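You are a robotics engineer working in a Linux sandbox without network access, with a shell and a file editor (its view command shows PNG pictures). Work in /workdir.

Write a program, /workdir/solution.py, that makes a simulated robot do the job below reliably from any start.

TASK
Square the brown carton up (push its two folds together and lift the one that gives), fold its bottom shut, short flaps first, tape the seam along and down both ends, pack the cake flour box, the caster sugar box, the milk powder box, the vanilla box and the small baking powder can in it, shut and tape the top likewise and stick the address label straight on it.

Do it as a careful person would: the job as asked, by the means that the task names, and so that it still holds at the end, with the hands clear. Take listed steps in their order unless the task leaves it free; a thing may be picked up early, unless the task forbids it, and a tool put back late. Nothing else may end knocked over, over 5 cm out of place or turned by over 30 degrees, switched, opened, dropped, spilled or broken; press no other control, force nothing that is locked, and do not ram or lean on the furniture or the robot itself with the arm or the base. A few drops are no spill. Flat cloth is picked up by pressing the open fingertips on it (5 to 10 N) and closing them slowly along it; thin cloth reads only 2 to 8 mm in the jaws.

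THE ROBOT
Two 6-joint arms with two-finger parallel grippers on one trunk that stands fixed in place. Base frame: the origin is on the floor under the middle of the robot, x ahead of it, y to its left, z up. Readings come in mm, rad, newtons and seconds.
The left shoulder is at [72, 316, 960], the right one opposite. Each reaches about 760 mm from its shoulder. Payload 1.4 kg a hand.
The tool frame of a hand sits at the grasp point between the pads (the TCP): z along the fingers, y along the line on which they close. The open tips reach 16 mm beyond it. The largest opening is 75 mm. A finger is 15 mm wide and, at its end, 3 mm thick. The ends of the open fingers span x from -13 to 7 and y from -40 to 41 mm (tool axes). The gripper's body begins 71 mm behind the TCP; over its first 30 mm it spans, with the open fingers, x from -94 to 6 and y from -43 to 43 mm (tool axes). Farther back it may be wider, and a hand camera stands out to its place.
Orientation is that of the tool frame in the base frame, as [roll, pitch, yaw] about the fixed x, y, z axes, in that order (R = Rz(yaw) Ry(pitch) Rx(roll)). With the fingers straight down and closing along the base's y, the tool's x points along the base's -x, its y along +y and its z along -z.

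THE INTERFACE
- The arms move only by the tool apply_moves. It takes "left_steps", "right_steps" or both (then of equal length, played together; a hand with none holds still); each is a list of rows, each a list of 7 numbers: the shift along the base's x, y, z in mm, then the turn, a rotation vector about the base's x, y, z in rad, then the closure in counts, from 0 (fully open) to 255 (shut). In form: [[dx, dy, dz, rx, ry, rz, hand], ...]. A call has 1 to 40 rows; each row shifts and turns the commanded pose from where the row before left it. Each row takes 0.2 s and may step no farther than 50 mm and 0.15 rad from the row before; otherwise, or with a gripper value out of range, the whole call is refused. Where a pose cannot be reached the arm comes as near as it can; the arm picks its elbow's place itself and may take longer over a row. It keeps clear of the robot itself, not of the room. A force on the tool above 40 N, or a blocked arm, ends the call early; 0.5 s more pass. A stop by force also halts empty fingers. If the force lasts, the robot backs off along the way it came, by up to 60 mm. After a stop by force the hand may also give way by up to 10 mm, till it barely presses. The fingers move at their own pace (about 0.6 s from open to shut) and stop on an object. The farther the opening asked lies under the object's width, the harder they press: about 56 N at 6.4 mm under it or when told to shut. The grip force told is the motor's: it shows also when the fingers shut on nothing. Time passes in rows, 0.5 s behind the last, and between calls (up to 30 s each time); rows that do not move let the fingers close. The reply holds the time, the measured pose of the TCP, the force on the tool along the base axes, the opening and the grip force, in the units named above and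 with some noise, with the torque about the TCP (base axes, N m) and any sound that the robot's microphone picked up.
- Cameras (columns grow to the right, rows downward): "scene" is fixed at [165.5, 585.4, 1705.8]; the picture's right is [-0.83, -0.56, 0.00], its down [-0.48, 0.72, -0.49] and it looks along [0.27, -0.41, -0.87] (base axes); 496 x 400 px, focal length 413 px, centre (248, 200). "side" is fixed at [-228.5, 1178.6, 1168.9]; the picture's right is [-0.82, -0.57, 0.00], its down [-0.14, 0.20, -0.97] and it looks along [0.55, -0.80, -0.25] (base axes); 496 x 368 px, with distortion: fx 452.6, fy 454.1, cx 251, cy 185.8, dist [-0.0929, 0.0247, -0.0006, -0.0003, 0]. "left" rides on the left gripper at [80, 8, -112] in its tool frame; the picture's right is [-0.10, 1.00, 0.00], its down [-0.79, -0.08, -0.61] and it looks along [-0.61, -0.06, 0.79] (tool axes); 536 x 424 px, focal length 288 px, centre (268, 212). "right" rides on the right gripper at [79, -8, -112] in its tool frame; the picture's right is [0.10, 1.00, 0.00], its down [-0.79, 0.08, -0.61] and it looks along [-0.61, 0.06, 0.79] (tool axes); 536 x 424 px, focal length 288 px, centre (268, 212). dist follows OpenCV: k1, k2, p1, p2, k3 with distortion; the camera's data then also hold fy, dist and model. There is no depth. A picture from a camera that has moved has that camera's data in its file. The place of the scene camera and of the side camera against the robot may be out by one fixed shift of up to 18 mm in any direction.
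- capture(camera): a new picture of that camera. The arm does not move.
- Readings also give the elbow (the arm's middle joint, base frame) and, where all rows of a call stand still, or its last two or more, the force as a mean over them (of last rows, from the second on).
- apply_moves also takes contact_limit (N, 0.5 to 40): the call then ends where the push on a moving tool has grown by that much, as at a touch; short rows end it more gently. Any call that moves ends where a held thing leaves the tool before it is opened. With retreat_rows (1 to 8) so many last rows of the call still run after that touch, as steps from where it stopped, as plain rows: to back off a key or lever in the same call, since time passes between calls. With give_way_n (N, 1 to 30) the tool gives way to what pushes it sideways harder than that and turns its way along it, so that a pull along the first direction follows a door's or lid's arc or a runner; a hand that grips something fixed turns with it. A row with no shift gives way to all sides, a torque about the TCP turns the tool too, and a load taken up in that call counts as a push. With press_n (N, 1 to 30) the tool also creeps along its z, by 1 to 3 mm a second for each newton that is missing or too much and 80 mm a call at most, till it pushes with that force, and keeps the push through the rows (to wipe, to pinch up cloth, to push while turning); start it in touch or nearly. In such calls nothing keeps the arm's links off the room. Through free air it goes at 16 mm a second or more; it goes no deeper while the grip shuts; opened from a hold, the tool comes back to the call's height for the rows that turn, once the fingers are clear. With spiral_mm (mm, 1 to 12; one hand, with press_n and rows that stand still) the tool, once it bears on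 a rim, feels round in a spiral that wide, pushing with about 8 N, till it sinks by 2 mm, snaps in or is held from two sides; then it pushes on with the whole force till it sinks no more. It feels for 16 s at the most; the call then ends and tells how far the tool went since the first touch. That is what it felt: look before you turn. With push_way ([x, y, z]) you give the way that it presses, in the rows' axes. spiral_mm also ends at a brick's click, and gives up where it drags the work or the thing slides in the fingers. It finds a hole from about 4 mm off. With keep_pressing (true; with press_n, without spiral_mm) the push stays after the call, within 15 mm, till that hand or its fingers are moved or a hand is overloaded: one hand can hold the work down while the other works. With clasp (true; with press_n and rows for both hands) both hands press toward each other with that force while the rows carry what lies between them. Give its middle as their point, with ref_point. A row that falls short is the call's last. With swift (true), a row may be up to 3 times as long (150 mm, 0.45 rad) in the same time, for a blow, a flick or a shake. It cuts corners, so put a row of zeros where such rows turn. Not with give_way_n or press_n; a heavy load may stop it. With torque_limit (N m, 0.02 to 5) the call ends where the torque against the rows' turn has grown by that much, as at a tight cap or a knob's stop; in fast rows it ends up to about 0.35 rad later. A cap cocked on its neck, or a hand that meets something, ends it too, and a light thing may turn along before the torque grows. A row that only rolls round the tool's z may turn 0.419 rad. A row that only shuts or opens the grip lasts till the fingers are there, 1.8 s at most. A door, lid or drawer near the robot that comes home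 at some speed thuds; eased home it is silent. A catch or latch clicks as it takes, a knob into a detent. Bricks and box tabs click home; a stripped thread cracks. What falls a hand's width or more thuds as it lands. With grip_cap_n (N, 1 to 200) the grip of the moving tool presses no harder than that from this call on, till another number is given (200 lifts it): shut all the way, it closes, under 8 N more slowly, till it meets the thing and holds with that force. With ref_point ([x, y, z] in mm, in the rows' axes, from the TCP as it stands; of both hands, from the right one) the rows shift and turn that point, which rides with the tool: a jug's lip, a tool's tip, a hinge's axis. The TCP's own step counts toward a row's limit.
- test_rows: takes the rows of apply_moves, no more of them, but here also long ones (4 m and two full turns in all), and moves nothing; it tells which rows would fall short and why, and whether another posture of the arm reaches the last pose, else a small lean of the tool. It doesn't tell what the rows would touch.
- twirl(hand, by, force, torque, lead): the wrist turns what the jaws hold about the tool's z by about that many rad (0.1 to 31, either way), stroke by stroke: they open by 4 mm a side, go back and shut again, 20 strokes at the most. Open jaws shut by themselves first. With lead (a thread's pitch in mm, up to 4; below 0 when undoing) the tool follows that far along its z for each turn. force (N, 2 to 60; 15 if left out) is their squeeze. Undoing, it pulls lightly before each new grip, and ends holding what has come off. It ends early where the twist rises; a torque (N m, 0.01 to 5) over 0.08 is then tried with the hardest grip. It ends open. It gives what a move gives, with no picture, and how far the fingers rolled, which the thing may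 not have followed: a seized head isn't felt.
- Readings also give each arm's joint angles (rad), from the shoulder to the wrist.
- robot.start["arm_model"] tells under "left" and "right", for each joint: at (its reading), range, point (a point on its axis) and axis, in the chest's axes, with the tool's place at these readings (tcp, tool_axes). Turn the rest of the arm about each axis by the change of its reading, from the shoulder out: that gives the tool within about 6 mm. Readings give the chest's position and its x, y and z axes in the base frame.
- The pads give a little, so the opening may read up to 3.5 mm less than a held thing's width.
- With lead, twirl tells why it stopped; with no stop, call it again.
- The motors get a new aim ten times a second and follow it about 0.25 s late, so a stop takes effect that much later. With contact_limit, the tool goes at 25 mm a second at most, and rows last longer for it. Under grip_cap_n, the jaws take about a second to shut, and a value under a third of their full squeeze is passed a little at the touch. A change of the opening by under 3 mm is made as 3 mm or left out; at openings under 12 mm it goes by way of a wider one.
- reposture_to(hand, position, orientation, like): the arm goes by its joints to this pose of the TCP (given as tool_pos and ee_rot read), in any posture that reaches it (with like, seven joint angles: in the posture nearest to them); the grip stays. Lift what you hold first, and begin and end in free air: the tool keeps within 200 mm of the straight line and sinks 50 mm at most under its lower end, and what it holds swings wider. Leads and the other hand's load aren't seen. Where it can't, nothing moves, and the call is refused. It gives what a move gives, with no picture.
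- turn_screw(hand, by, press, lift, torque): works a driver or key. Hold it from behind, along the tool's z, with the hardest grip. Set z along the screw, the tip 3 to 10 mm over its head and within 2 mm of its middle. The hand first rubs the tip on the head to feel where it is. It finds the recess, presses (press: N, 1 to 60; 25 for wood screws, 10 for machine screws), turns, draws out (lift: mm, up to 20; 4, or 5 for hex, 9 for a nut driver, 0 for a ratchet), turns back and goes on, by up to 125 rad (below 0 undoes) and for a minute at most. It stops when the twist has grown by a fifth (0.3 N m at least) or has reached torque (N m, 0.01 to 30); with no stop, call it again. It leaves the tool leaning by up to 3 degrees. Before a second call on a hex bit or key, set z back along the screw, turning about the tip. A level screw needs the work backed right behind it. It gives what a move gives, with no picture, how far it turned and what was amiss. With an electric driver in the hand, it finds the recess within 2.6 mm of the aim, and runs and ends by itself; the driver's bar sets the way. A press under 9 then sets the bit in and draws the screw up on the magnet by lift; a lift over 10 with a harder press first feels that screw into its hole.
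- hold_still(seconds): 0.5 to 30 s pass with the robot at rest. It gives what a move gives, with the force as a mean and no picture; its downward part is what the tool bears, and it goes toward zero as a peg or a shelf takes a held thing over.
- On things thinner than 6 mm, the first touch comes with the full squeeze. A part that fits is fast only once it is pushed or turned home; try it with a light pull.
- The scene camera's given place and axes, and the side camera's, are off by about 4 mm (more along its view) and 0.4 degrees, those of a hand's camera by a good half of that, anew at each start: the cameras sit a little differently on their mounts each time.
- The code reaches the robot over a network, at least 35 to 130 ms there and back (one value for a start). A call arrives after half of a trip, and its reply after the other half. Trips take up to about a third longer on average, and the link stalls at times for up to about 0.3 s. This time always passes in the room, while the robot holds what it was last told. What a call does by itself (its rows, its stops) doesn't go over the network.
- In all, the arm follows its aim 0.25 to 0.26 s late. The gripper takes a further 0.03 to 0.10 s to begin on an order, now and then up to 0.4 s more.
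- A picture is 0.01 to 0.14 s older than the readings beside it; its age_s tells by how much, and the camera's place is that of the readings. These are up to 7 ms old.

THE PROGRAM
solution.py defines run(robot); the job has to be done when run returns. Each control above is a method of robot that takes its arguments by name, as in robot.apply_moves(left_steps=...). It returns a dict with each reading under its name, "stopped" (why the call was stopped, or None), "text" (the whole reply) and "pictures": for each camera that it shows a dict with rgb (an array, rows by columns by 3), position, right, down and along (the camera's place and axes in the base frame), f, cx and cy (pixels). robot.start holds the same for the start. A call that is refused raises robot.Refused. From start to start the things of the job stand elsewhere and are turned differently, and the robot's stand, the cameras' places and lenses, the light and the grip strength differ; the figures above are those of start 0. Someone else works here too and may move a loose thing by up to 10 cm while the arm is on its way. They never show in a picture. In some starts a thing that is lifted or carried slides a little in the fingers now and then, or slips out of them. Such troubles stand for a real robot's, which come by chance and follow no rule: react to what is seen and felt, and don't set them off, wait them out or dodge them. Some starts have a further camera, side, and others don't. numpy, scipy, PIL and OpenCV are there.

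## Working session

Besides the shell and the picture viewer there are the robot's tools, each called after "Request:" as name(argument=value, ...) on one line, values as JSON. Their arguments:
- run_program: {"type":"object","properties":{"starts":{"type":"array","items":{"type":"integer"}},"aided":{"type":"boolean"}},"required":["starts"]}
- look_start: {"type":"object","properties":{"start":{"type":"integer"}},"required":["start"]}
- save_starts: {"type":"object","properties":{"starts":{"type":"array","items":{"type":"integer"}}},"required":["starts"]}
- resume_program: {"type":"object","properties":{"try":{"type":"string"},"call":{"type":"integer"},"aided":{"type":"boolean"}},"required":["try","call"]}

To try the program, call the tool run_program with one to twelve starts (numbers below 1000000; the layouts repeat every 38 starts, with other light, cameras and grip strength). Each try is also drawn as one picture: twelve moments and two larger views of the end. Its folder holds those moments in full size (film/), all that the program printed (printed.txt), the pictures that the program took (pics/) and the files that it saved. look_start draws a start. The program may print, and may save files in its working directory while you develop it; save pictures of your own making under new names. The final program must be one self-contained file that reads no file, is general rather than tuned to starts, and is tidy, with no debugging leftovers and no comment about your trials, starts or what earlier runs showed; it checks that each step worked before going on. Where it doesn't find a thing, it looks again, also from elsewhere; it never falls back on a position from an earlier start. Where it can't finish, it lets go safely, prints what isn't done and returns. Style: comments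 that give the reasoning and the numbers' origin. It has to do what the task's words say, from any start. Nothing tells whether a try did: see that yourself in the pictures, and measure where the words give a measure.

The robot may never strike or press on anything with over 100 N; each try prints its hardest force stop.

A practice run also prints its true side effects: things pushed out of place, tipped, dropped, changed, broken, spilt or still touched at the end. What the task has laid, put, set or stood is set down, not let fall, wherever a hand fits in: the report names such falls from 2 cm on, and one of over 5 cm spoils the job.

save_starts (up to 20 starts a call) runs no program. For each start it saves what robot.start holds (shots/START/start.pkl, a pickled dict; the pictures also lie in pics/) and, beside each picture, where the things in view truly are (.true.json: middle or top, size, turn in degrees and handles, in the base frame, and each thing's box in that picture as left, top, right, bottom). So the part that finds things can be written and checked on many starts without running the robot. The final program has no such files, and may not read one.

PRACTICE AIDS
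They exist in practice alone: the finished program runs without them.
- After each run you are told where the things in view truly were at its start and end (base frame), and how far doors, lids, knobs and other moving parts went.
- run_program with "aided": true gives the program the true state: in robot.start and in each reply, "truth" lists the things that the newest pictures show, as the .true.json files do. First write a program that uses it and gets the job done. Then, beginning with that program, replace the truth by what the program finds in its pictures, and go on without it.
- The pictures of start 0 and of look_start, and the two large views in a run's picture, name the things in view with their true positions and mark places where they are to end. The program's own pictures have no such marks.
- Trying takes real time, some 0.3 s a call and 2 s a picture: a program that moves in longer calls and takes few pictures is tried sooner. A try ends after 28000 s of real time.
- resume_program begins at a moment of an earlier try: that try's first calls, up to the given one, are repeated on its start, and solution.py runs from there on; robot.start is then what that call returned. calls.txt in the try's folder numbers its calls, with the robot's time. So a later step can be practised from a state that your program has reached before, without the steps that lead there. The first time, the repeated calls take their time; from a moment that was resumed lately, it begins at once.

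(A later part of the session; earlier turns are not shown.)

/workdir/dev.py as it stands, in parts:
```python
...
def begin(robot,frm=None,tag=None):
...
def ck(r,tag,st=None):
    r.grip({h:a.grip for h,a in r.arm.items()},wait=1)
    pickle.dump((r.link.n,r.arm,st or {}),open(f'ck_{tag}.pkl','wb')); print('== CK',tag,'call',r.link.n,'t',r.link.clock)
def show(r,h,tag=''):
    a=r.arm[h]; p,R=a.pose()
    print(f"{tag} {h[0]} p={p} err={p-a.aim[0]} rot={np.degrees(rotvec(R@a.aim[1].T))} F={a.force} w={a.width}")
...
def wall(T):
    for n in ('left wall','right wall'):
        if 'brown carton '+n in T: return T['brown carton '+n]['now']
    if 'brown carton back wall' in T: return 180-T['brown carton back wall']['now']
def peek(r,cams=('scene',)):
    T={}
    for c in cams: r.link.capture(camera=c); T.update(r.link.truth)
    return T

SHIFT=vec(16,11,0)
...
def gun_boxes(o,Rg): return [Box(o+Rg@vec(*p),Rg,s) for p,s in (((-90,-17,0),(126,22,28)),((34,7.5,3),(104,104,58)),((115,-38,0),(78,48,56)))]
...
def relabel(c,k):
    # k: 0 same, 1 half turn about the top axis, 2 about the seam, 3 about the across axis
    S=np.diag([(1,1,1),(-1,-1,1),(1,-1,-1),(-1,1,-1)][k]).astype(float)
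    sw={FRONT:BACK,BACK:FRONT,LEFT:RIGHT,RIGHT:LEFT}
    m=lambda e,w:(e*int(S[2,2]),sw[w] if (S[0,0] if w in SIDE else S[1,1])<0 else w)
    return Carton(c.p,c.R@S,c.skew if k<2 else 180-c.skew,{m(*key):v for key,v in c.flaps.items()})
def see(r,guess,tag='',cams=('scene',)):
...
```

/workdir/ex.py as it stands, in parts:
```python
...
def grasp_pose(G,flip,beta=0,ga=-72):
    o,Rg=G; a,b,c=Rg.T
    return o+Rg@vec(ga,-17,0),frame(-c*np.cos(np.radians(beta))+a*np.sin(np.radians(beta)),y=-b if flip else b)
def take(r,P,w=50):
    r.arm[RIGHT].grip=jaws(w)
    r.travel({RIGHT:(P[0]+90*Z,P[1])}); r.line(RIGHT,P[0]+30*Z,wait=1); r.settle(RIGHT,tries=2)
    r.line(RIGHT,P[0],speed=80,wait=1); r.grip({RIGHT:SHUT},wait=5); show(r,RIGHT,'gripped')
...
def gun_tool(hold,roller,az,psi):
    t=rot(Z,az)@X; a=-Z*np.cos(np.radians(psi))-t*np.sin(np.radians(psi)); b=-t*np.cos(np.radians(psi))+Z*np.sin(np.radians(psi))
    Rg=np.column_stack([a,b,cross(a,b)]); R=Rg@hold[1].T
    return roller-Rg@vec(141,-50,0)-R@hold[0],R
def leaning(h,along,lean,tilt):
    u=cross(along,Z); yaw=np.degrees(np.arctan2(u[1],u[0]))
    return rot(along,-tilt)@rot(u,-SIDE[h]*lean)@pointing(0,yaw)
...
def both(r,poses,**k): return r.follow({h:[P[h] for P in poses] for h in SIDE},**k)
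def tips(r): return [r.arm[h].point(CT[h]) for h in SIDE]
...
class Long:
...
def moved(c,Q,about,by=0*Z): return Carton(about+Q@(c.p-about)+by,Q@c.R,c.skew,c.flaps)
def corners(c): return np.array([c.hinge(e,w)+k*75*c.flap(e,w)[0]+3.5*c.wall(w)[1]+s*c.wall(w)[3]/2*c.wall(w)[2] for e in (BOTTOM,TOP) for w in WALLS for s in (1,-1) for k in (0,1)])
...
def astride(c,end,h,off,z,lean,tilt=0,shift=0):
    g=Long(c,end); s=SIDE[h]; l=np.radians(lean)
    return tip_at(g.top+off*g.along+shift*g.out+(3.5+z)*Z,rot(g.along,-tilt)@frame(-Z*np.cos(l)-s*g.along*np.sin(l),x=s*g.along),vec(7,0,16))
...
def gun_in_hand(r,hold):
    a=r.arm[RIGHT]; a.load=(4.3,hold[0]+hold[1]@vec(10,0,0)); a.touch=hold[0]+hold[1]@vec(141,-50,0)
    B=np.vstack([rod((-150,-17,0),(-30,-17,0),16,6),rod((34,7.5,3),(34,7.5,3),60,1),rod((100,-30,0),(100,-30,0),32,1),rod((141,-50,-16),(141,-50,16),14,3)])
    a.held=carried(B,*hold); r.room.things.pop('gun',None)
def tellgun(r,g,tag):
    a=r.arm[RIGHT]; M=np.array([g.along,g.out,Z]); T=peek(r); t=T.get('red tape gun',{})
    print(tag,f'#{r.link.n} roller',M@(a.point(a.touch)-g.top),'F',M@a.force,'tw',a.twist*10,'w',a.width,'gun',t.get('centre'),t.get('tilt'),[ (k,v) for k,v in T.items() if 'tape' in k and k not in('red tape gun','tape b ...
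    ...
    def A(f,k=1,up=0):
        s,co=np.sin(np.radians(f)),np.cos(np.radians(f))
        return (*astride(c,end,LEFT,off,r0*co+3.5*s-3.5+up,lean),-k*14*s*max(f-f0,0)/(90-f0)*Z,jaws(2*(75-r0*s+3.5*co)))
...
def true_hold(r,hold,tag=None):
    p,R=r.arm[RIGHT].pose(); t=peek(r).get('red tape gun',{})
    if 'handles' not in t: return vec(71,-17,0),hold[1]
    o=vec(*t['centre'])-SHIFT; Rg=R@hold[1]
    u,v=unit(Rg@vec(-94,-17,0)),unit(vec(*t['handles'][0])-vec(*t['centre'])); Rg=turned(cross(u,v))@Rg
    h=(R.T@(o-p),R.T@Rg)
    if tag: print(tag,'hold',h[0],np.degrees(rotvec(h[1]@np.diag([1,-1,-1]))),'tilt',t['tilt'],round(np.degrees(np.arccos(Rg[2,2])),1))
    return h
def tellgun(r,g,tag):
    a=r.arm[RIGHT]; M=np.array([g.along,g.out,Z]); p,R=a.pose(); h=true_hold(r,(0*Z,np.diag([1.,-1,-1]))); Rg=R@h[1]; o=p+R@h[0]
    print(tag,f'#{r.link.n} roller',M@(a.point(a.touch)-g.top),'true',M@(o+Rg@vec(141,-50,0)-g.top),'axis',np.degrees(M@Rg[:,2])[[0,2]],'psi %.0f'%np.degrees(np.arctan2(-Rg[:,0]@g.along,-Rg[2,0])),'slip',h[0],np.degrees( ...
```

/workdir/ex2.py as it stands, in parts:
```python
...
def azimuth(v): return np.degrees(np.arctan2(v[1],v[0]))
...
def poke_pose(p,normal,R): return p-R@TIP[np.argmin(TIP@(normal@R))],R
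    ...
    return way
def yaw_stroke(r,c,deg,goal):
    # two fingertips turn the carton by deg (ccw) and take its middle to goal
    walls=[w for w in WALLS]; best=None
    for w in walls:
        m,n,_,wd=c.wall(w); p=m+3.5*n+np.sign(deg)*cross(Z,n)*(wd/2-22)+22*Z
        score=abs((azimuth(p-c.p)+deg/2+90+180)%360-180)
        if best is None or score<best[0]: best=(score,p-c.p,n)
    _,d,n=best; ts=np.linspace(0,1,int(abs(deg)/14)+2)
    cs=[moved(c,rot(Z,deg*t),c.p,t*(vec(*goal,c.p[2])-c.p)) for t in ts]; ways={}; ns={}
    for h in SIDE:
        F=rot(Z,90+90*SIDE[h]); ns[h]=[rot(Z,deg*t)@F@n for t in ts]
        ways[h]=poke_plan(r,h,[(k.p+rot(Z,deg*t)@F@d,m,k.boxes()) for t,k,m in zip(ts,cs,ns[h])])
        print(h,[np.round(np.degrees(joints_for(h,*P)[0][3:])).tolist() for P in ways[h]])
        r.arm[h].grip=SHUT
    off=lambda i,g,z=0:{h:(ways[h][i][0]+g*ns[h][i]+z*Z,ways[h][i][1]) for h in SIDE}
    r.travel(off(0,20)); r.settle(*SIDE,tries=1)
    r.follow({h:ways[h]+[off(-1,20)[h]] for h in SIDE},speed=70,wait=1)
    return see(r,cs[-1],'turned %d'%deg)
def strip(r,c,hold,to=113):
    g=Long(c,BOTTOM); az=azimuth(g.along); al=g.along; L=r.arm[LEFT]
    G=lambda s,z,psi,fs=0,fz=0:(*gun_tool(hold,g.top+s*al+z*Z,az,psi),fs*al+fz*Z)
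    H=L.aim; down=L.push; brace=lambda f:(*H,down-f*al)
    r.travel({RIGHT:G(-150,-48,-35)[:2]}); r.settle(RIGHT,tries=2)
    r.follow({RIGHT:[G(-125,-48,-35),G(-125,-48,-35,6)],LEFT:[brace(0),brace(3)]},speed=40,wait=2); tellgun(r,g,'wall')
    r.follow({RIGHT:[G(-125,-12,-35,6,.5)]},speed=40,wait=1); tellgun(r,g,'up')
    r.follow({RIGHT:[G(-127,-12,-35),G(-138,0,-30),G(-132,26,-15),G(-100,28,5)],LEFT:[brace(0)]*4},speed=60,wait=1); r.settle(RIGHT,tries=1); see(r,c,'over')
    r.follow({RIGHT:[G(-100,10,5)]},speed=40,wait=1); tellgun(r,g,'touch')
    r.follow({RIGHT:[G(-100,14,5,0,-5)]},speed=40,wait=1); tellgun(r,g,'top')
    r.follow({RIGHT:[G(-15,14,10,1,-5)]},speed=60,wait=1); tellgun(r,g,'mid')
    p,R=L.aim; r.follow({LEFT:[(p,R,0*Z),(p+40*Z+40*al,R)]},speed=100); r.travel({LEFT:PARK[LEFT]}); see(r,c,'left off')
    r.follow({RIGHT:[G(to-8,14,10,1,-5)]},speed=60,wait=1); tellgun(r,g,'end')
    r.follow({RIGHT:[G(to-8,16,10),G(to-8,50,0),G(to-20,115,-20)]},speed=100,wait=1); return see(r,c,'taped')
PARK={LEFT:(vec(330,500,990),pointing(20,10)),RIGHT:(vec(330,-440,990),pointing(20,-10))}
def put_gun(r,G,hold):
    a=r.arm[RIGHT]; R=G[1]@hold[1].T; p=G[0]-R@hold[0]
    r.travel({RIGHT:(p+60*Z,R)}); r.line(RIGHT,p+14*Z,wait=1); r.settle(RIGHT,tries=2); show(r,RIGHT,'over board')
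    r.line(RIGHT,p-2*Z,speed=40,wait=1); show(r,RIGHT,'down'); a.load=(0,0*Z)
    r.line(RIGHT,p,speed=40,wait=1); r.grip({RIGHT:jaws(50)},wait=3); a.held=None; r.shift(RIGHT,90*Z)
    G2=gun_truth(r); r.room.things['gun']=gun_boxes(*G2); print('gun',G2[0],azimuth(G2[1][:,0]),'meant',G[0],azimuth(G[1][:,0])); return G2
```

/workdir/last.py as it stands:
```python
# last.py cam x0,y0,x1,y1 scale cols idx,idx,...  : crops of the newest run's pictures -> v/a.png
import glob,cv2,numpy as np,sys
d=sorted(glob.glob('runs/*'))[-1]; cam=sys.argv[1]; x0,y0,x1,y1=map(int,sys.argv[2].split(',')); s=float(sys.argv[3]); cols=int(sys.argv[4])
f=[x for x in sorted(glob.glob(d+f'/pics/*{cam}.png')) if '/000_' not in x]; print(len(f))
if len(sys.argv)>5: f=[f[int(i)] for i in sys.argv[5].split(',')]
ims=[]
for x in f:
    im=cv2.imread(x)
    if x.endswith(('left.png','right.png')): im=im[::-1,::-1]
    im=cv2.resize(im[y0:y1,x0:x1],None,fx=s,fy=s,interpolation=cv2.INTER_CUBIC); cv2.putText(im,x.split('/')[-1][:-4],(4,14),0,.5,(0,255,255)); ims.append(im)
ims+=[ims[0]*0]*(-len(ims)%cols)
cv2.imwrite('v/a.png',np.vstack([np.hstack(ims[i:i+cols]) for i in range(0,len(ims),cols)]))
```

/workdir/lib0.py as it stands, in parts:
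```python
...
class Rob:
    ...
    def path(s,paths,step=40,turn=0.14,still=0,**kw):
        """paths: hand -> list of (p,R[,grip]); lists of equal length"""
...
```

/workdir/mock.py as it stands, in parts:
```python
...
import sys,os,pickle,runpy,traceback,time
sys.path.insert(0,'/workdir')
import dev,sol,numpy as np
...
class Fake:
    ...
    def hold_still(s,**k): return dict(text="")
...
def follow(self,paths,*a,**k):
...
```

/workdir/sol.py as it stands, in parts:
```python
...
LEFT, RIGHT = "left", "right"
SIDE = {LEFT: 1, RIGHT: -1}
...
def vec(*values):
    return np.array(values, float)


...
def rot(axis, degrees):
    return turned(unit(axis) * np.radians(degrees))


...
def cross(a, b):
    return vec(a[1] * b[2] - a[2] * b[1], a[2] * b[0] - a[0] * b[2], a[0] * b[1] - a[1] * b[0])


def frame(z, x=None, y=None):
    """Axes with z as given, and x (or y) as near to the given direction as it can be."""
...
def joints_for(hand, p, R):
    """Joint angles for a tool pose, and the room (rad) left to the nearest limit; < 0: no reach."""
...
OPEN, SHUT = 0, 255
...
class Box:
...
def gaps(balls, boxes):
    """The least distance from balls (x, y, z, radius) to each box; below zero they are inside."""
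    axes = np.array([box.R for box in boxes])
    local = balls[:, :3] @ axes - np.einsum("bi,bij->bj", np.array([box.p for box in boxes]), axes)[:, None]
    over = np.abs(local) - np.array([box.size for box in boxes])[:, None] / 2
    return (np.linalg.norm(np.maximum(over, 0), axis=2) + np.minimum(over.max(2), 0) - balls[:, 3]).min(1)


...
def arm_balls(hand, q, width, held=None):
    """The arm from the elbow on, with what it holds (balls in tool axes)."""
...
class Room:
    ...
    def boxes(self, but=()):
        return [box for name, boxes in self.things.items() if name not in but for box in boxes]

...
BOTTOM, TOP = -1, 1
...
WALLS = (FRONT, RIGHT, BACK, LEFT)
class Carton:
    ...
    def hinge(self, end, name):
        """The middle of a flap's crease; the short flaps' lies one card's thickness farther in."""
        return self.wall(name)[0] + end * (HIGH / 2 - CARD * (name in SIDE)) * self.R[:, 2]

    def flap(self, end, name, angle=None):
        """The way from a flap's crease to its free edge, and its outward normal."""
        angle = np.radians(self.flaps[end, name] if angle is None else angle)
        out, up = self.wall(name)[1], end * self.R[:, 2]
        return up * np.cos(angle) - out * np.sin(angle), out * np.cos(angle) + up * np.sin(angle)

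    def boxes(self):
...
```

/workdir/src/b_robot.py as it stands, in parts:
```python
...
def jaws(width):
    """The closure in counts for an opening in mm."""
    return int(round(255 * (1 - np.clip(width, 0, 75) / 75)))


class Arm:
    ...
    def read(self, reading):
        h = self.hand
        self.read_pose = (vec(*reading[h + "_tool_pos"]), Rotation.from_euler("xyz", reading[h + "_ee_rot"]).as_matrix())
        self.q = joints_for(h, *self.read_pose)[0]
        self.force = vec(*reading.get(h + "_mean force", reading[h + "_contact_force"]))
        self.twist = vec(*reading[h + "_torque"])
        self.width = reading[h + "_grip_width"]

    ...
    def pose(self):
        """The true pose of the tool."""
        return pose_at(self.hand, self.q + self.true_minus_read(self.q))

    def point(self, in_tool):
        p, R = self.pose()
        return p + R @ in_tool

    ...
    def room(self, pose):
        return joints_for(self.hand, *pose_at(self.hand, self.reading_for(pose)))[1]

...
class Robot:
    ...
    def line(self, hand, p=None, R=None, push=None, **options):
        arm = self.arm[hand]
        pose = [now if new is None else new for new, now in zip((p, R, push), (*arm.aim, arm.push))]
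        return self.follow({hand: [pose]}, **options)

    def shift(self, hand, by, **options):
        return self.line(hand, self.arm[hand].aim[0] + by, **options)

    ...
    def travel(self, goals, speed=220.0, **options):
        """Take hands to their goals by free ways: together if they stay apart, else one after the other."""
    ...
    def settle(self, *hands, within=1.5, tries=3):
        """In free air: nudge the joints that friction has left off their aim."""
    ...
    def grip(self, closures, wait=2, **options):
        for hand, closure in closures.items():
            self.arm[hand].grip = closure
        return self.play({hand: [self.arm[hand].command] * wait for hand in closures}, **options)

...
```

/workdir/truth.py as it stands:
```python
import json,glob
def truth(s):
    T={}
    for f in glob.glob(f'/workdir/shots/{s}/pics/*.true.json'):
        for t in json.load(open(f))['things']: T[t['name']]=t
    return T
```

```bash
cd /workdir && python3 - <<'E'
s=open('/workdir/ex2.py').read()
a=s.index("def yaw_stroke"); b=s.index("    cs=[moved(c,rot(Z,deg*t)")
s=s[:a]+'''def turn_round(r,c,az,goal):
    left=(az-azimuth(c.R[:,0]))%180; left+=180*(left<90)
    while left>8:
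        a=azimuth(c.R[:,0]); c=yaw_stroke(r,c,left,goal); left-=(azimuth(c.R[:,0])-a+90)%360-90
    return relabel(c,1)
def yaw_stroke(r,c,most,goal):
    best=(0,)
    for w in WALLS:
        m,n,_,wd=c.wall(w); d=m+3.5*n+cross(Z,n)*(wd/2-22)+22*Z-c.p; lo,hi=(-130,-28) if w in SIDE else (-120,-2)
        if lo<azimuth(d) and min(most,hi-azimuth(d))>best[0]: best=(min(most,hi-azimuth(d)),d,n)
    deg,d,n=best; ts=np.linspace(0,1,int(abs(deg)/14)+2)
'''+s[b:]
s=s.replace("        print(h,[np.round(np.degrees(joints_for(h,*P)[0][3:])).tolist() for P in ways[h]])\n","")
s=s.replace('''    r.follow({RIGHT:[G(-15,14,10,1,-5)]},speed=60,wait=1); tellgun(r,g,'mid')''','''    def onward(s):
        R=r.arm[RIGHT]; side[0]-=.7*(R.point(R.touch)-g.top)@g.out
        r.follow({RIGHT:[G(s,14,10,1,-5)]},speed=60,wait=1); tellgun(r,g,'s%d'%s)
    onward(-60); onward(-15)''')
s=s.replace("    r.follow({RIGHT:[G(to-8,14,10,1,-5)]},speed=60,wait=1); tellgun(r,g,'end')\n","    onward(to-8)\n")
s=s.replace("G=lambda s,z,psi,fs=0,fz=0:(*gun_tool(hold,g.top+s*al+z*Z,az,psi)","side=[0]; G=lambda s,z,psi,fs=0,fz=0:(*gun_tool(hold,g.top+s*al+z*Z+side[0]*g.out,az,psi)")
s+='''
def take_gun(r,G,ga=-42,deep=6):
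    P=grasp_pose(G,1,0,ga); P=(P[0]-deep*Z,P[1]); take(r,P); p,R=r.arm[RIGHT].pose(); hold=R.T@(G[0]-p),R.T@G[1]; print('hold',hold[0])
    r.grip({RIGHT:SHUT},wait=2); true_hold(r,hold,'gripped'); gun_in_hand(r,hold); r.shift(RIGHT,70*Z,speed=60,wait=2); show(r,RIGHT,'lifted')
    if __debug__: hold=true_hold(r,hold,'lifted')
    gun_in_hand(r,hold); return hold
def press_on(r,c,off=85,lean=35,F=17):
    L=r.arm[LEFT]; L.touch=vec(7,0,16); L.grip=jaws(56); A=lambda z:astride(c,BOTTOM,LEFT,off,z,lean)
    r.travel({LEFT:A(30)}); r.settle(LEFT,tries=1); r.follow({LEFT:[A(0),(*A(0),-F/2*Z),(*A(0),-F*Z)]},speed=50,wait=2); show(r,LEFT,'pressing')
def pivot_poses(G,along,gap,tilt=20,lean=38,twist=12):
    out={}
    for h,s in SIDE.items():
        R=rot(Z,-s*twist)@leaning(h,along,lean,tilt); out[h]=poke_pose(G+s*(113.5+gap)*along,s*along,R)
    return out
def turn_over(r,c,goal,F=5):
    g=Long(c,BOTTOM); al=g.along; G=c.p-47*Z-12*g.out; P=lambda G,gap=-3:pivot_poses(G,al,gap)
    for h in SIDE: r.arm[h].grip=SHUT
    r.travel(P(G,24)); r.settle(*SIDE,tries=2)
    both(r,[P(G,-6)],speed=40,wait=1); a,b=tips(r); print('meet',a,b,(a-b)@al)
    for h in SIDE: r.arm[h].push=-SIDE[h]*F*al+.6*Z
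    both(r,[P(G)],speed=40,wait=2); print('clasp',tips(r)); see(r,c,'clasp')
    E=vec(*goal,740+101)+12*g.out; at=lambda t,z:(G+t*(E-G))*[1,1,0]+(740+z)*Z
    def turned_by(th,p): return moved(c,rot(al,th),G,p-G)
    for t,z,th,v in ((.15,105,20,40),(.3,116,35,15),(.4,127,115,10),(.5,145,160,12)):
        both(r,[P(at(t,z))],speed=v,wait=4); see(r,turned_by(th,at(t,z)),'z%d'%z); print(tips(r))
    for t,z,th in ((.7,120,168),(1,99,180)):
        both(r,[P(at(t,z))],speed=30,wait=2); d=see(r,turned_by(th,at(t,z)),'z%d'%z); print(tips(r))
    for h in SIDE: r.arm[h].push=0*Z
    both(r,[P(at(1,101),0),P(at(1,101),25)],speed=50,wait=1)
    return relabel(see(r,d,'over'),2)
'''
open('/workdir/ex2.py','w').write(s)
E
cat > solution.py <<'E'
import sys; sys.path.insert(0,'/workdir')
from ex2 import *
def run(robot):
    r,st=begin(robot,'059','strip1'); c=st['c']; G=st['G'] if __debug__ else (vec(473,-245,777),rot(Z,-46)); r.room.things['gun']=gun_boxes(*G)
    c=st['c']=turn_round(r,c,120,(420,35)); ck(r,'yawed',st)
    r.travel({LEFT:PARK[LEFT]}); hold=st['hold']=take_gun(r,G); press_on(r,c); c=st['c']=strip(r,c,hold,50)
    hold=true_hold(r,hold,'now') if __debug__ else hold
    st['G']=put_gun(r,G,hold); ck(r,'strip2',st)
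    c=st['c']=turn_over(r,c,(420,35)); ck(r,'upright',st)
E
python3 -O mock.py 1 | grep -v "roller" | tail -40
```

```text
   near onward 61 {'r|carton': -3}
   near onward 61 {'r|carton': -3}
   near strip 63 {'l|carton': 0}
left off
   near onward 61 {'r|carton': -3}
   near strip 65 {'r|carton': -1}
taped
   near line 327 {'r|table': -6}
over board r p=[ 430.8 -227.   784.8] err=[-0.5 -0.2 -0.1] rot=[-0.1  0.1 -0. ] F=[-0.3  0.2 -2. ] w=0.0
   near line 327 {'r|table': -22}
down r p=[ 430.8 -227.   768.8] err=[-0.5 -0.2 -0.1] rot=[-0.1  0.1 -0. ] F=[-0.3  0.2 -2. ] w=0.0
   near line 327 {'r|table': -20}
gun [ 460.8 -278.   777. ] 2.0 meant [ 473. -245.  777.] -46.0
== CK strip2 call 265 t 0.0
   near travel 348 {'l|robot': 12, 'l|carton': 3}
   near both 90 {'l|carton': -2, 'r|carton': -2}
meet [346.8 119.2 815.7] [456.1 -70.5 815.7] 218.96804182721573
   near both 90 {'l|carton': -2, 'r|carton': -1}
clasp [array([345.3, 121.8, 815.7]), array([457.6, -73.1, 815.8])]
clasp
   near both 90 {'l|carton': -2, 'r|carton': -1}
z105
[array([348.4, 123.6, 841.5]), array([460.8, -71.3, 841.6])]
   near both 90 {'l|carton': -2, 'r|carton': -1}
z116
[array([351.5, 125.4, 852.5]), array([463.9, -69.5, 852.6])]
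   near both 90 {'l|carton': -2, 'r|carton': -1}
z127
[array([353.6, 126.6, 863.5]), array([466. , -68.3, 863.6])]
   near both 90 {'l|carton': -2, 'r|carton': -2}
z145
[array([355.7, 127.8, 881.5]), array([468. , -67.1, 881.6])]
   near both 90 {'l|carton': -2, 'r|carton': -2}
z120
[array([359.8, 130.2, 856.5]), array([472.2, -64.7, 856.6])]
   near both 90 {'l|carton': -1, 'r|carton': -2}
z99
[array([366.1, 133.8, 835.5]), array([478.4, -61.1, 835.6])]
   near both 90 {'l|carton': -1, 'r|leaflet': 10, 'r|carton': 1}
```

Request:
resume_program(try="059_start36", call=255, aided=true)

```text
start 36: the program crashed; ended at 563 s after 81 calls; force stops 0; side effects: kit carton left top is still touched; kit carton right top is still touched; picture: runs/060_start36/film.png
truly, at the start (base frame, mm): brown carton middle [423.0, 95.0, 742.0], turned -88.0 degrees; cake flour box middle [457.0, 333.0, 764.0], turned -170.0 degrees; brown carton inside top [379.0, 94.0, 818.0], turned -88.0 degrees; caster sugar box middle [442.0, 417.0, 761.0], turned -170.0 degrees; milk powder box middle [472.0, 500.0, 759.0], turned -170.0 degrees; vanilla box middle [455.0, 566.0, 758.0], turned -170.0 degrees; small baking powder can middle [365.0, 514.0, 764.0], turned -170.0 degrees; address label middle [393.0, -417.0, 823.0], turned -88.0 degrees; brown carton back bottom flap middle [338.0, -57.0, 751.0], turned to 0.0 degrees (shut 90.0, open 0.0); brown carton front bottom flap middle [334.0, 92.0, 742.0], turned to 0.0 degrees (shut 90.0, open 0.0); brown carton left bottom flap middle [337.0, 128.0, 748.0], turned to 0.0 degrees (shut 90.0, open 0.0); brown carton back wall middle [427.0, -55.0, 751.0], turned to 178.0 degrees (shut 90.0, open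 0.0); brown carton left wall middle [422.0, 130.0, 748.0], turned to 2.0 degrees (shut 90.0, open 0.0); brown carton back top flap middle [516.0, -53.0, 751.0], turned to 0.0 degrees (shut 90.0, open 0.0); brown carton front top flap middle [512.0, 97.0, 742.0], turned to 0.0 degrees (shut 90.0, open 0.0); brown carton left top flap middle [507.0, 132.0, 748.0], turned to 0.0 degrees (shut 90.0, open 0.0)
truly, at the end (base frame, mm): brown carton middle [491.0, 63.0, 743.0], turned 118.0 degrees; cake flour box middle [457.0, 333.0, 764.0], turned -170.0 degrees; brown carton inside top [531.0, 84.0, 819.0], turned 118.0 degrees; caster sugar box middle [442.0, 417.0, 761.0], turned -170.0 degrees; milk powder box middle [472.0, 500.0, 759.0], turned -170.0 degrees; vanilla box middle [455.0, 566.0, 758.0], turned -170.0 degrees; small baking powder can middle [365.0, 514.0, 764.0], turned -170.0 degrees; address label middle [393.0, -417.0, 823.0], turned -88.0 degrees; brown carton right top flap middle [363.0, 123.0, 820.0], turned to 1.5 degrees (shut 90.0, open 0.0); brown carton left top flap middle [468.0, -72.0, 821.0], turned to 2.3 degrees (shut 90.0, open 0.0); brown carton right wall middle [437.0, 164.0, 819.0], turned to 87.5 degrees (shut 90.0, open 0.0); brown carton left wall middle [543.0, -32.0, 819.0], turned to 87.5 degrees (shut 90.0, open 0.0); brown carton right bottom flap middle [496.0, 153.0, 820.0], turned to 90.0 degrees (shut 90.0, open 0.0); brown carton left bottom flap middle [566.0, 23.0, 817.0], turned to 90.0 degrees (shut 90.0, open 0.0); brown carton back top flap middle [412.0, 27.0, 894.0], turned to 5.0 degrees (shut 90.0, open 0.0); brown carton back wall middle [490.0, 69.0, 896.0], turned to 92.5 degrees (shut 90.0, open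 0.0)
truly, parts that move: brown carton back bottom flap turns from 90 (shut) to 0 (open) degrees: 0 at the start, 0 to 90.3 on the way, 90.3 at the end; brown carton front bottom flap turns from 90 (shut) to 0 (open) degrees: 0 at the start, 0 to 90.3 on the way, 90.3 at the end; brown carton left bottom flap turns from 90 (shut) to 0 (open) degrees: 0 at the start, 0 to 90.1 on the way, 90 at the end; brown carton back wall turns from 90 (shut) to 0 (open) degrees: 178 at the start, 92.4 to 178 on the way, 92.5 at the end; brown carton left wall turns from 90 (shut) to 0 (open) degrees: 2 at the start, 2 to 87.6 on the way, 87.5 at the end; brown carton back top flap turns from 90 (shut) to 0 (open) degrees: 0 at the start, 0 to 5 on the way, 5 at the end; brown carton front top flap turns from 90 (shut) to 0 (open) degrees: 0 at the start, 0 to 5.5 on the way, 5 at the end; brown carton left top flap turns from 90 (shut) to 0 (open) degrees: 0 at the start, 0 to 2.3 on the way, 2.3 at the end
Traceback (most recent call last):
  File "solution.py", line 9, in run
    c=st['c']=turn_over(r,c,(420,35)); ck(r,'upright',st)
              ~~~~~~~~~^^^^^^^^^^^^^^
  File "/workdir/ex2.py", line 101, in turn_over
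    both(r,[P(at(1,101),0),P(at(1,101),25)],speed=50,wait=1)
    ~~~~^^^^^^^^^^^^^^^^^^^^^^^^^^^^^^^^^^^^^^^^^^^^^^^^^^^^
  File "/workdir/ex.py", line 90, in both
    def both(r,poses,**k): return r.follow({h:[P[h] for P in poses] for h in SIDE},**k)
                                  ~~~~~~~~^^^^^^^^^^^^^^^^^^^^^^^^^^^^^^^^^^^^^^^^^^^^^
  File "/workdir/sol.py", line 296, in follow
    raise Trouble(f"the {hand} arm cannot reach {np.round(point[0])}")
sol.Trouble: the right arm cannot reach [490. -83. 847.]
```

```bash
cd /workdir; cat $(ls -d runs/*|tail -1)/log.txt;  python3 last.py scene 100,60,400,330 0.9 6
```

```text
turned 100 #259 p [447.   62.2 866.2] az -147 el 0 pitch -90 skew 87.6 bf=90 br=90 bb=90 bl=90 tf=5 res 0.3/5
turned 87 #263 p [452.3  50.9 866.3] az -71 el -0 pitch -90 skew 87.6 bf=90 br=90 bb=90 bl=90 tf=5 res 0.6/5
turned 10 #267 p [420.6  38.2 866.2] az -59 el 0 pitch -90 skew 87.6 bf=90 br=90 bb=90 bl=90 tf=5 res 0.5/5
== CK yawed call 268 t 462.9
gripped r p=[ 430.4 -226.6  770.5] err=[-1.1 -0.  -0.5] rot=[ 0.5 -0.1  0.1] F=[-0.1  1.   2.9] w=21.9
hold [ 42.8 -17.8  -6.6]
gripped hold [ 47.  -17.9  -6.6] [-0.4  0.3 -1. ] tilt 0 0.0
lifted r p=[ 429.9 -227.2  836.5] err=[-1.7 -0.6 -4.5] rot=[0.3 0.9 0.2] F=[-0.2 -0.1 -6.7] w=21.9
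lifted hold [ 46.3 -17.9  -3.4] [-0.5 -0.2 -1.2] tilt 1 1.4
pressing l p=[366.  115.4 934. ] err=[-8.9  1.5 -3.3] rot=[ 0.5  1.6 -0.2] F=[ 0.7  0.7 18.1] w=55.6
   ! 286 apply_moves heard: rip
wall #287 roller [-125.2    0.5  -51.8] true [-126.6    2.4  -44.6] axis [ 1.1 -0.2] psi -37 slip [ 40.4 -16.5  -3.4] [-0.8 -0.5] F [-9.3  4.1 -5.8]
   ! 288 apply_moves heard: rip
up #289 roller [-126.1    1.8  -16. ] true [-127.     3.3   -9.2] axis [ 1.1 -0.8] psi -37 slip [ 40.9 -16.1  -4.1] [-1.  -0.6] F [-6.  -0.5 -8.1]
over #292 p [419.9  38.1 866.3] az 121 el 0 pitch -90 skew 87.5 bb=90 bl=90 bf=90 br=90 tb=5 res 0.5/5
touch #294 roller [-98.9  -3.3  13.6] true [-91.9   0.1  20.3] axis [ 0.1 -2.2] psi 4 slip [ 40.  -13.7  -5.3] [-2.3 -0.3] F [-0.2  0.2 -1.2]
   ! 295 apply_moves heard: rip
top #296 roller [-98.7  -6.2   9.9] true [-94.9  -4.8  13.7] axis [ 0.1 -1.1] psi 5 slip [ 42.6 -15.3  -6.4] [-1.9 -0.8] F [-0.  -2.8 -1.7]
   ! 297 apply_moves heard: rip
s-60 #298 roller [-53.8  -3.7  10.8] true [-49.6  -3.1  14.1] axis [-1.1 -0.9] psi 9 slip [ 42.6 -14.8  -7.4] [-2. -1.] F [-1.9 -4.9 -0.2]
   ! 299 apply_moves heard: rip
s-15 #300 roller [-12.1  -0.4  11.6] true [-8.2 -0.9 13.8] axis [-1.1 -1.1] psi 10 slip [ 43.8 -15.1  -8.5] [-2. -1.] F [-1.5 -3.8 -0.4]
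left off #303 p [420.3  38.2 866.2] az 121 el -0 pitch -90 skew 87.5 bb=90 bl=90 bf=90 br=90 tb=5 res 0.5/4
   ! 304 apply_moves heard: rip
s42 #305 roller [46.5  0.4 12.9] true [51.4 -0.1 14. ] axis [-1.2 -1.4] psi 9 slip [ 45.  -14.5  -8.7] [-2.1 -0.7] F [-2.8 -3.2  0.9]
   ! 306 apply_moves heard: snap
taped #307 p [420.3  38.2 866.2] az 121 el -0 pitch -90 skew 87.5 bb=90 bl=90 bf=90 br=90 tb=5 res 0.5/4
now hold [ 47.5 -10.3  -9. ] [-0.6 -0.7 -0.7] tilt 91 90.5
over board r p=[ 432.9 -218.1  782.3] err=[-0.2 -0.6  0.9] rot=[ 0.4 -0.1  0.1] F=[-4.2 -1.1 -3. ] w=21.9
down r p=[ 433.1 -217.9  770.6] err=[ 0.  -0.4  5.2] rot=[0.3 0.2 0.1] F=[-0.9  0.4  3. ] w=21.9
gun [ 479. -239.  777.] -46.0 meant [ 473. -245.  777.] -46.0
== CK strip2 call 318 t 539.0
meet [345.  123.1 813.7] [459.2 -70.5 803.5] 224.7974896636598
clasp [array([346.1, 124.4, 814.8]), array([453.6, -73.5, 807.7])]
clasp #324 p [423.5  32.5 869.1] az 121 el -1 pitch -91 skew 87.5 bb=90 bl=90 bf=90 br=90 tb=5 tr=2 res 0.7/5
z105 #326 p [442.3  39.8 884.4] az 120 el 1 pitch -109 skew 87.5 bb=90 bl=90 bf=90 br=90 tb=5 tr=2 res 0.7/5
[array([351.9, 125.4, 841.9]), array([456.9, -73.1, 833.3])]
z116 #328 p [450.6  43.5 888.3] az 120 el 2 pitch -117 skew 87.5 bb=90 bl=90 bf=90 br=90 tb=5 tr=2 res 0.6/5
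[array([355.2, 127. , 853.1]), array([458.8, -71.4, 843.2])]
z127 #330 p [462.3  51.7 878.5] az 120 el 2 pitch -141 skew 87.5 bb=90 bl=90 bf=90 br=90 tb=5 tr=2 res 0.6/5
[array([356.4, 128.1, 862.6]), array([462.2, -69.4, 859.6])]
z145 #332 p [445.9  42.  835.3] az 117 el 1 pitch 152 skew 87.5 bb=90 bl=90 bf=90 br=90 tb=5 tl=1 tf=5 tr=2 res 0.5/5
[array([357.6, 128.7, 879.7]), array([464.1, -67.2, 886.6])]
z120 #334 p [459.9  50.3 828.5] az 117 el 2 pitch 173 skew 87.5 bb=90 bl=90 bf=90 br=90 tb=5 tl=2 tf=5 tr=2 res 0.5/5
[array([360.5, 131.5, 856.9]), array([463.8, -65.8, 856.9])]
z99 #336 p [474.1  54.8 819.4] az 118 el 0 pitch 179 skew 87.5 bb=90 bl=90 bf=90 br=90 tb=5 tl=2 tf=5 tr=2 res 0.8/5
[array([369.5, 133.3, 838.1]), array([479.3, -60.4, 845.6])]
24
```

View /workdir/v/a.png

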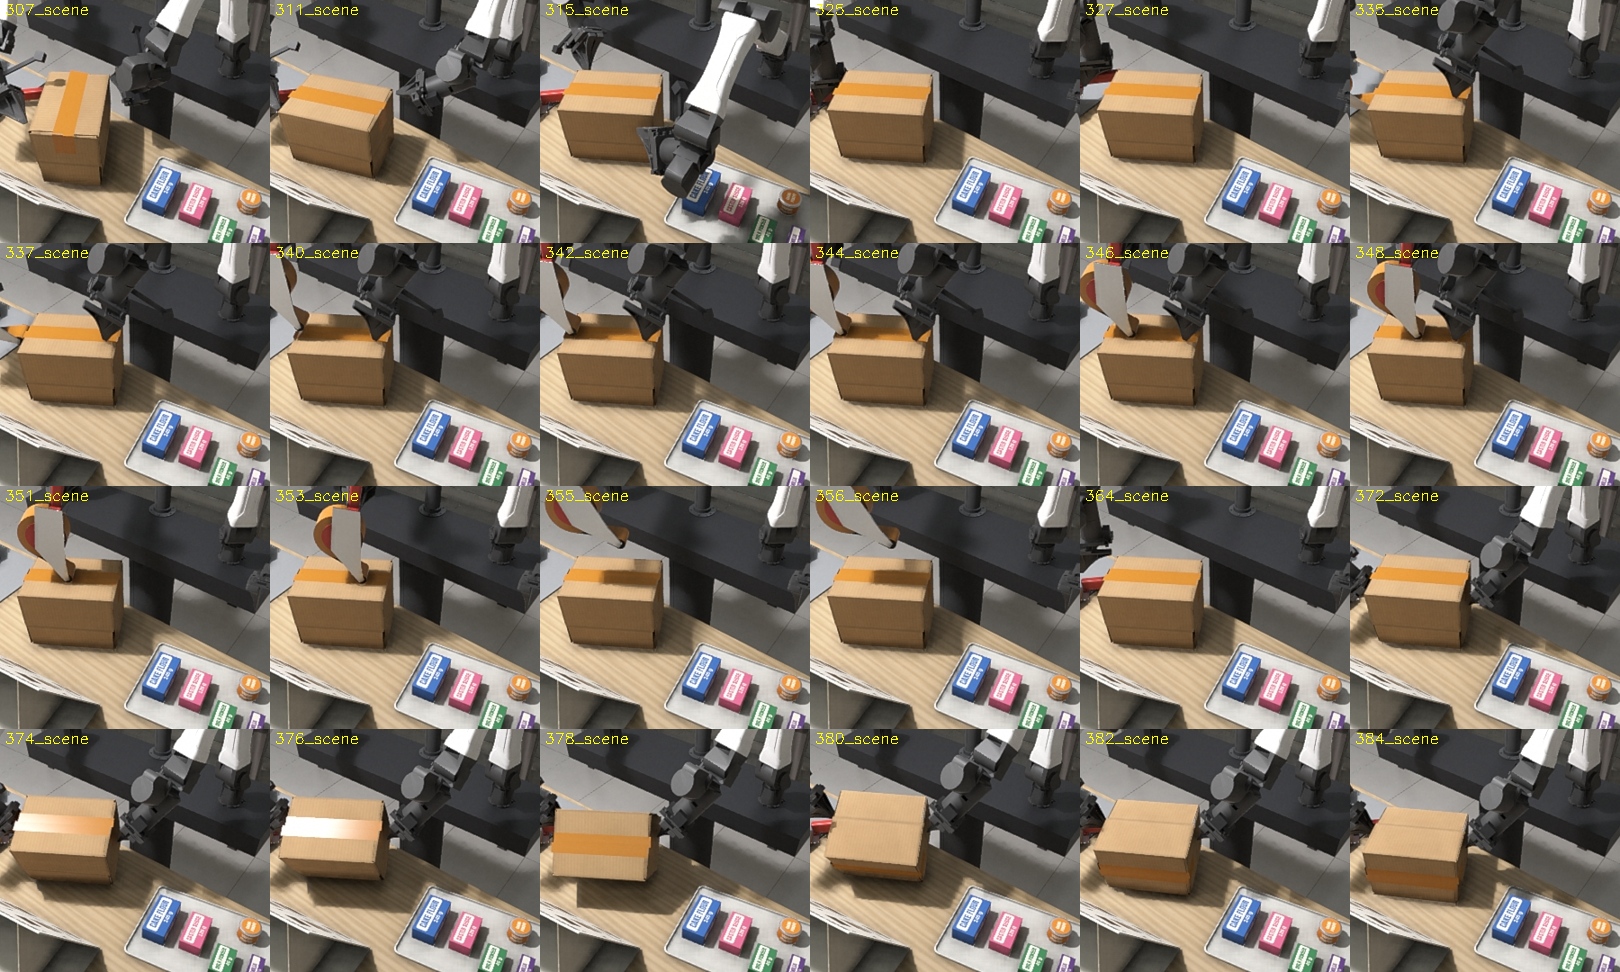

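```bash
cd /workdir
python3 - <<'E'
s=open('/workdir/ex2.py').read()
a=s.index("def pivot_poses")
s=s[:a]+'''def pivot_poses(G,along,gap,lean=38,twist=12):
    out={}
    for h,s in SIDE.items():
        R=rot(Z,-s*twist)@leaning(h,along,lean,20 if s>0 else 34); out[h]=poke_pose(G+s*(113.5+gap)*along,s*along,R)
    return out
def turn_over(r,c,goal,F=5):
    g=Long(c,BOTTOM); al=g.along; G=c.p-42*Z-4*g.out; P=lambda G,gap=-3:pivot_poses(G,al,gap)
    for h in SIDE: r.arm[h].grip=SHUT
    r.travel(P(G,24)); r.settle(*SIDE,tries=2)
    both(r,[P(G,-5)],speed=40,wait=1); a,b=tips(r); print('meet',a,b,(a-b)@al)
    for h in SIDE: r.arm[h].push=-SIDE[h]*F*al+.6*Z
    both(r,[P(G)],speed=40,wait=2); print('clasp',tips(r)); see(r,c,'clasp')
    E=vec(*goal,740+101)+12*g.out; at=lambda t,u,z:(G+t*(E-G))*[1,1,0]+(740+z)*Z+u*g.out
    def turned_by(th,p): return moved(c,rot(al,th),G,p-G)
    both(r,[P(at(0,8,112))],speed=40); both(r,[P(at(.3,0,140)),P(at(.6,-15,170))],speed=14,wait=8); see(r,turned_by(160,at(.6,-15,170)),'high')
    for t,u,z,th in ((1,-22,140,160),(1,-10,118,170),(1,0,99,180)):
        both(r,[P(at(t,u,z))],speed=25,wait=2); d=see(r,turned_by(th,at(t,u,z)),'z%d'%z); print(tips(r))
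    for h in SIDE: r.arm[h].push=0*Z
    both(r,[P(at(1,0,101),0),P(at(1,0,101),25)],speed=50,wait=1)
    return relabel(see(r,d,'over'),2)
def splay(r,c,deep=-110,hold=8):
    g=Long(c,BOTTOM)
    def P(phi,gap=0,up=0):
        o={}
        for h in SIDE:
            way,n=c.flap(BOTTOM,h,phi); R=leaning(h,g.along,np.interp(phi,(-110,0),(20,-8)),12 if h==LEFT else 26)
            o[h]=poke_pose(c.hinge(BOTTOM,h)+56*way-gap*n+up*Z-(0 if h==LEFT else 15)*g.out,-n,R)
        return o
    r.travel(P(0,24,50)); r.settle(*SIDE,tries=1); both(r,[P(0,20)],speed=100)
    both(r,[P(f) for f in np.linspace(0,deep,8)],speed=90,wait=2); d=see(r,c,'splayed')
    r.link.hold_still(seconds=hold); both(r,[P(f) for f in np.linspace(deep,-50,4)[1:]]+[P(-50,30,30)],speed=90,wait=2)
    return see(r,d,'rest')
GOODS={'cake flour box':((110,55,40),-45,36,0),'caster sugar box':((90,50,35),-35,-39,0),'milk powder box':((70,45,30),59,-40,0),'vanilla box':((75,30,28),60,40,0),'small baking powder can':((50,50,40),-10,38,40)}
def place_plan(r,c,name,packed):
    size,s,y,z=GOODS[name]; g=Long(c,BOTTOM); best=(-99,); boxes=c.boxes()+packed
    for lean,pitch,off in product((10,14,18),range(-25,11,5),(0,) if 'can' in name else (0,12,22)):
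        Q=rot(g.along,-np.sign(y)*lean); B=Q@np.column_stack([g.along,-g.out,Z]); edge=vec(0,np.sign(y)*size[1]/2,-size[2]/2)
        mid=c.p*[1,1,0]+s*g.along+y*g.out+(747+z+size[2]/2)*Z; mid=mid+(B@np.eye(3))@(-edge)+Q.T@B@edge
        T=rot(Y,pitch*-1)@frame(-Z,x=X); hold=(vec(off,0,size[2]/2-4),T); p,R=mid+B@hold[0],B@T
        if min(joints_for(LEFT,p+k*B[:,2],R)[1] for k in (0,185-z))<.08: continue
        gap=min(gaps(arm_balls(LEFT,joints_for(LEFT,p+k*B[:,2],R)[0],size[1]+6),boxes).min() for k in (0,25,50,80,110))
        score=min(gap,8)-.1*off-.05*lean-.03*abs(pitch)
        if score>best[0]: best=(score,gap,lean,pitch,off,hold,(p,R),B[:,2])
    print(name,'gap,lean,pitch,off',np.round(best[1:5],1)); return best[5:]
def pack(r,c,name,packed):
    L=r.arm[LEFT]; size,s,y,z=GOODS[name]; g=Long(c,BOTTOM); hold,P,up=place_plan(r,c,name,packed)
    t=truth.truth(36)[name]; m=vec(*t['centre'])-SHIFT; B=rot(Z,t['yaw']); B=B@rot(Z,180*(B[0,0]>0)); p,R=m+B@hold[0],B@hold[1]
    L.grip=jaws(min(75,size[1]+22)); r.travel({LEFT:(p+60*Z,R)}); r.line(LEFT,p+32*Z,wait=1); r.settle(LEFT,tries=2); r.line(LEFT,p,speed=60,wait=1)
    r.grip({LEFT:SHUT},wait=6,grip_cap_n=16); show(r,LEFT,'gripped'); r.room.things.pop(name)
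    box=Box(0*Z,np.eye(3),size).corners(); L.held=np.column_stack([(box-hold[0])@hold[1],np.full(8,4)]); L.load=(size[0]*size[1]*size[2]/170000,-hold[0]@hold[1])
    r.shift(LEFT,60*Z,speed=100); r.travel({LEFT:(P[0]+(185-z)*up,P[1])}); r.settle(LEFT,tries=1); T=peek(r,('scene','left')); print('over',T.get(name))
    r.line(LEFT,P[0]+25*up,speed=90,wait=1); r.settle(LEFT,tries=1); show(r,LEFT,'low')
    r.line(LEFT,P[0]-1*up,speed=40,wait=1); show(r,LEFT,'down'); peek(r,('left',)); L.load=(0,0*Z); L.held=None
    r.grip({LEFT:jaws(size[1]+9)},wait=3); r.line(LEFT,P[0]+(175-z)*up,speed=100,wait=1); T=peek(r,('scene','left'))
    d=see(r,c,'packed'); t=T.get(name)
    if t: print('  at',np.array([g.along,g.out,Z])@(vec(*t['centre'])-SHIFT-d.p*[1,1,0]),t['yaw'],t['tilt'])
    packed.append(Box(c.p*[1,1,0]+s*g.along+y*g.out+(747+z+size[2]/2)*Z,np.column_stack([g.along,-g.out,Z]),size)); return d
'''
open('/workdir/ex2.py','w').write(s)
E
cat > solution.py <<'E'
import sys; sys.path.insert(0,'/workdir')
from ex2 import *
def run(robot):
    r,st=begin(robot,'060','strip2'); c=st['c']; r.room.things['gun']=gun_boxes(*st['G'])
    c=st['c']=turn_over(r,c,(415,35)); ck(r,'upright',st)
    c=splay(r,c)
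    if not __debug__: c.flaps[BOTTOM,LEFT]=c.flaps[BOTTOM,RIGHT]=-60; r.room.things['carton']=c.boxes()
    r.travel({RIGHT:PARK[RIGHT]}); st['c']=c; ck(r,'splayed',st); packed=[]
    for n in GOODS: c=pack(r,c,n,packed)
    st['c']=c; ck(r,'packed',st)
E
python3 -O mock.py 1 | grep -v "roller" | tail -70
```

```text
clasp [array([350.7, 127.5, 820.7]), array([467.9, -64.2, 818.6])]
clasp
   near both 90 {'l|carton': -1, 'r|carton': -1}
   near both 90 {'l|carton': -1, 'r|carton': -2}
high
   near both 90 {'l|carton': -1, 'r|carton': -1}
z140
[array([340.2, 121.2, 876.5]), array([457.4, -70.5, 874.4])]
   near both 90 {'l|carton': -2, 'r|carton': -1}
z118
[array([350.5, 127.4, 854.5]), array([467.7, -64.2, 852.4])]
   near both 90 {'l|carton': -2, 'r|carton': -2}
z99
[array([359. , 132.6, 835.5]), array([476.2, -59.1, 833.4])]
   near both 90 {'l|carton': 0, 'r|carton': 0}
over
== CK upright call 318 t 0.0
   near travel 348 {'l|r': 8}
   near both 90 {'l|carton': -2, 'r|carton': -2}
splayed
   ! 319 hold_still 
rest
== CK splayed call 319 t 0.0
cake flour box gap,lean,pitch,off [  4.1  14.  -25.    0. ]
   near line 327 {'l|cake flour box': 10}
gripped l p=[440.8 322.  779.9] err=[-0.2 -0.  -0.1] rot=[-0.  0. -0.] F=[-2.1 -1.8 -1.2] w=0.0
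over {'name': 'cake flour box', 'centre': [457.0, 333.0, 764.0], 'size': [110.0, 55.0, 40.0], 'yaw': -170.0, 'tilt': 0, 'foot_top_z': [744.0, 784.0], 'box': [194, 246, 209, 288]}
   near line 327 {'l|carton': 4}
low l p=[462.4  11.4 812.7] err=[-0.2  0.1 -0.1] rot=[ 0.  0. -0.] F=[-2.1 -1.8 -1.2] w=0.0
   near line 327 {'l|table': 2, 'l|carton': -5}
down l p=[467.8  14.6 787.5] err=[-0.2  0.1 -0.1] rot=[ 0.  0. -0.] F=[-2.1 -1.8 -1.2] w=0.0
packed
  at [232.  162.9 764. ] -170.0 0
caster sugar box gap,lean,pitch,off [ -1.6  10.  -25.    0. ]
   near line 327 {'l|caster sugar box': 11, 'l|milk powder box': 12}
gripped l p=[425.8 405.9 774.4] err=[-0.2 -0.1 -0.1] rot=[-0.  0. -0.] F=[-2.1 -1.8 -1.2] w=0.0
over {'name': 'caster sugar box', 'centre': [442.0, 417.0, 761.0], 'size': [90.0, 50.0, 35.0], 'yaw': -170.0, 'tilt': 0, 'foot_top_z': [744.0, 779.0], 'box': [200, 223, 249, 278]}
low l p=[415.1  -5.7 806.4] err=[-0.2  0.1 -0.1] rot=[ 0.  0. -0.] F=[-2.1 -1.8 -1.2] w=0.0
   near line 327 {'l|table': 2, 'l|carton': -5}
down l p=[411.2  -8.  780.8] err=[-0.2  0.1 -0.1] rot=[ 0.  0. -0.] F=[-2.1 -1.8 -1.2] w=0.0
packed
  at [311.6 193.6 761. ] -170.0 0
milk powder box gap,lean,pitch,off [-3.1 10.  -5.   0. ]
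   near line 327 {'l|milk powder box': 11, 'l|vanilla box': 10}
gripped l p=[455.8 488.9 770. ] err=[-0.2 -0.1 -0. ] rot=[-0.  0. -0.] F=[-2.1 -1.8 -1.2] w=0.0
over {'name': 'milk powder box', 'centre': [472.0, 500.0, 759.0], 'size': [70.0, 45.0, 30.0], 'yaw': -170.0, 'tilt': 0, 'foot_top_z': [744.0, 774.0], 'box': [258, 239, 293, 281]}
low l p=[364.7  73.7 801.1] err=[-0.2  0.1 -0. ] rot=[0. 0. 0.] F=[-2.1 -1.8 -1.2] w=0.0
   near line 327 {'l|table': 2, 'l|carton': -5}
down l p=[360.9  71.4 775.5] err=[-0.2  0.1 -0. ] rot=[0. 0. 0.] F=[-2.1 -1.8 -1.2] w=0.0
packed
  at [367.1 262.3 759. ] -170.0 0
vanilla box gap,lean,pitch,off [ 2.8 10.   5.  12. ]
   near line 327 {'l|table': 11, 'l|vanilla box': 11}
gripped l p=[427.  552.8 768. ] err=[-0.1 -0.1  0. ] rot=[-0.  0.  0.] F=[-2.1 -1.8 -1.2] w=0.0
over {'name': 'vanilla box', 'centre': [455.0, 566.0, 758.0], 'size': [75.0, 30.0, 28.0], 'yaw': -170.0, 'tilt': 0, 'foot_top_z': [744.0, 772.0], 'box': [300, 229, 327, 273]}
low l p=[411.1 117.  797.8] err=[-0.2  0.1 -0. ] rot=[0. 0. 0.] F=[-2.1 -1.8 -1.2] w=0.0
   near line 327 {'l|table': 2, 'l|carton': -5}
down l p=[415.  119.3 772.2] err=[-0.2  0.1 -0. ] rot=[0. 0. 0.] F=[-2.1 -1.8 -1.2] w=0.0
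packed
  at [432.3 281.9 758. ] -170.0 0
small baking powder can gap,lean,pitch,off [  8.2  14.  -10.    0. ]
   near line 327 {'l|small baking powder can': 11}
gripped l p=[348.9 502.9 780. ] err=[-0.1 -0.1 -0. ] rot=[-0.  0. -0.] F=[-2.1 -1.8 -1.2] w=0.0
over {'name': 'small baking powder can', 'centre': [365.0, 514.0, 764.0], 'size': [50.0, 50.0, 40.0], 'yaw': -170.0, 'tilt': 0, 'foot_top_z': [744.0, 784.0], 'box': [262, 193, 296, 235]}
low l p=[446.1  42.4 852.2] err=[-0.2  0.1 -0.1] rot=[ 0.  0. -0.] F=[-2.1 -1.8 -1.2] w=0.0
down l p=[451.5  45.6 826.9] err=[-0.2  0.1 -0.1] rot=[ 0.  0. -0.] F=[-2.1 -1.8 -1.2] w=0.0
packed
  at [434.5 178.  764. ] -170.0 0
== CK packed call 344 t 0.0
```

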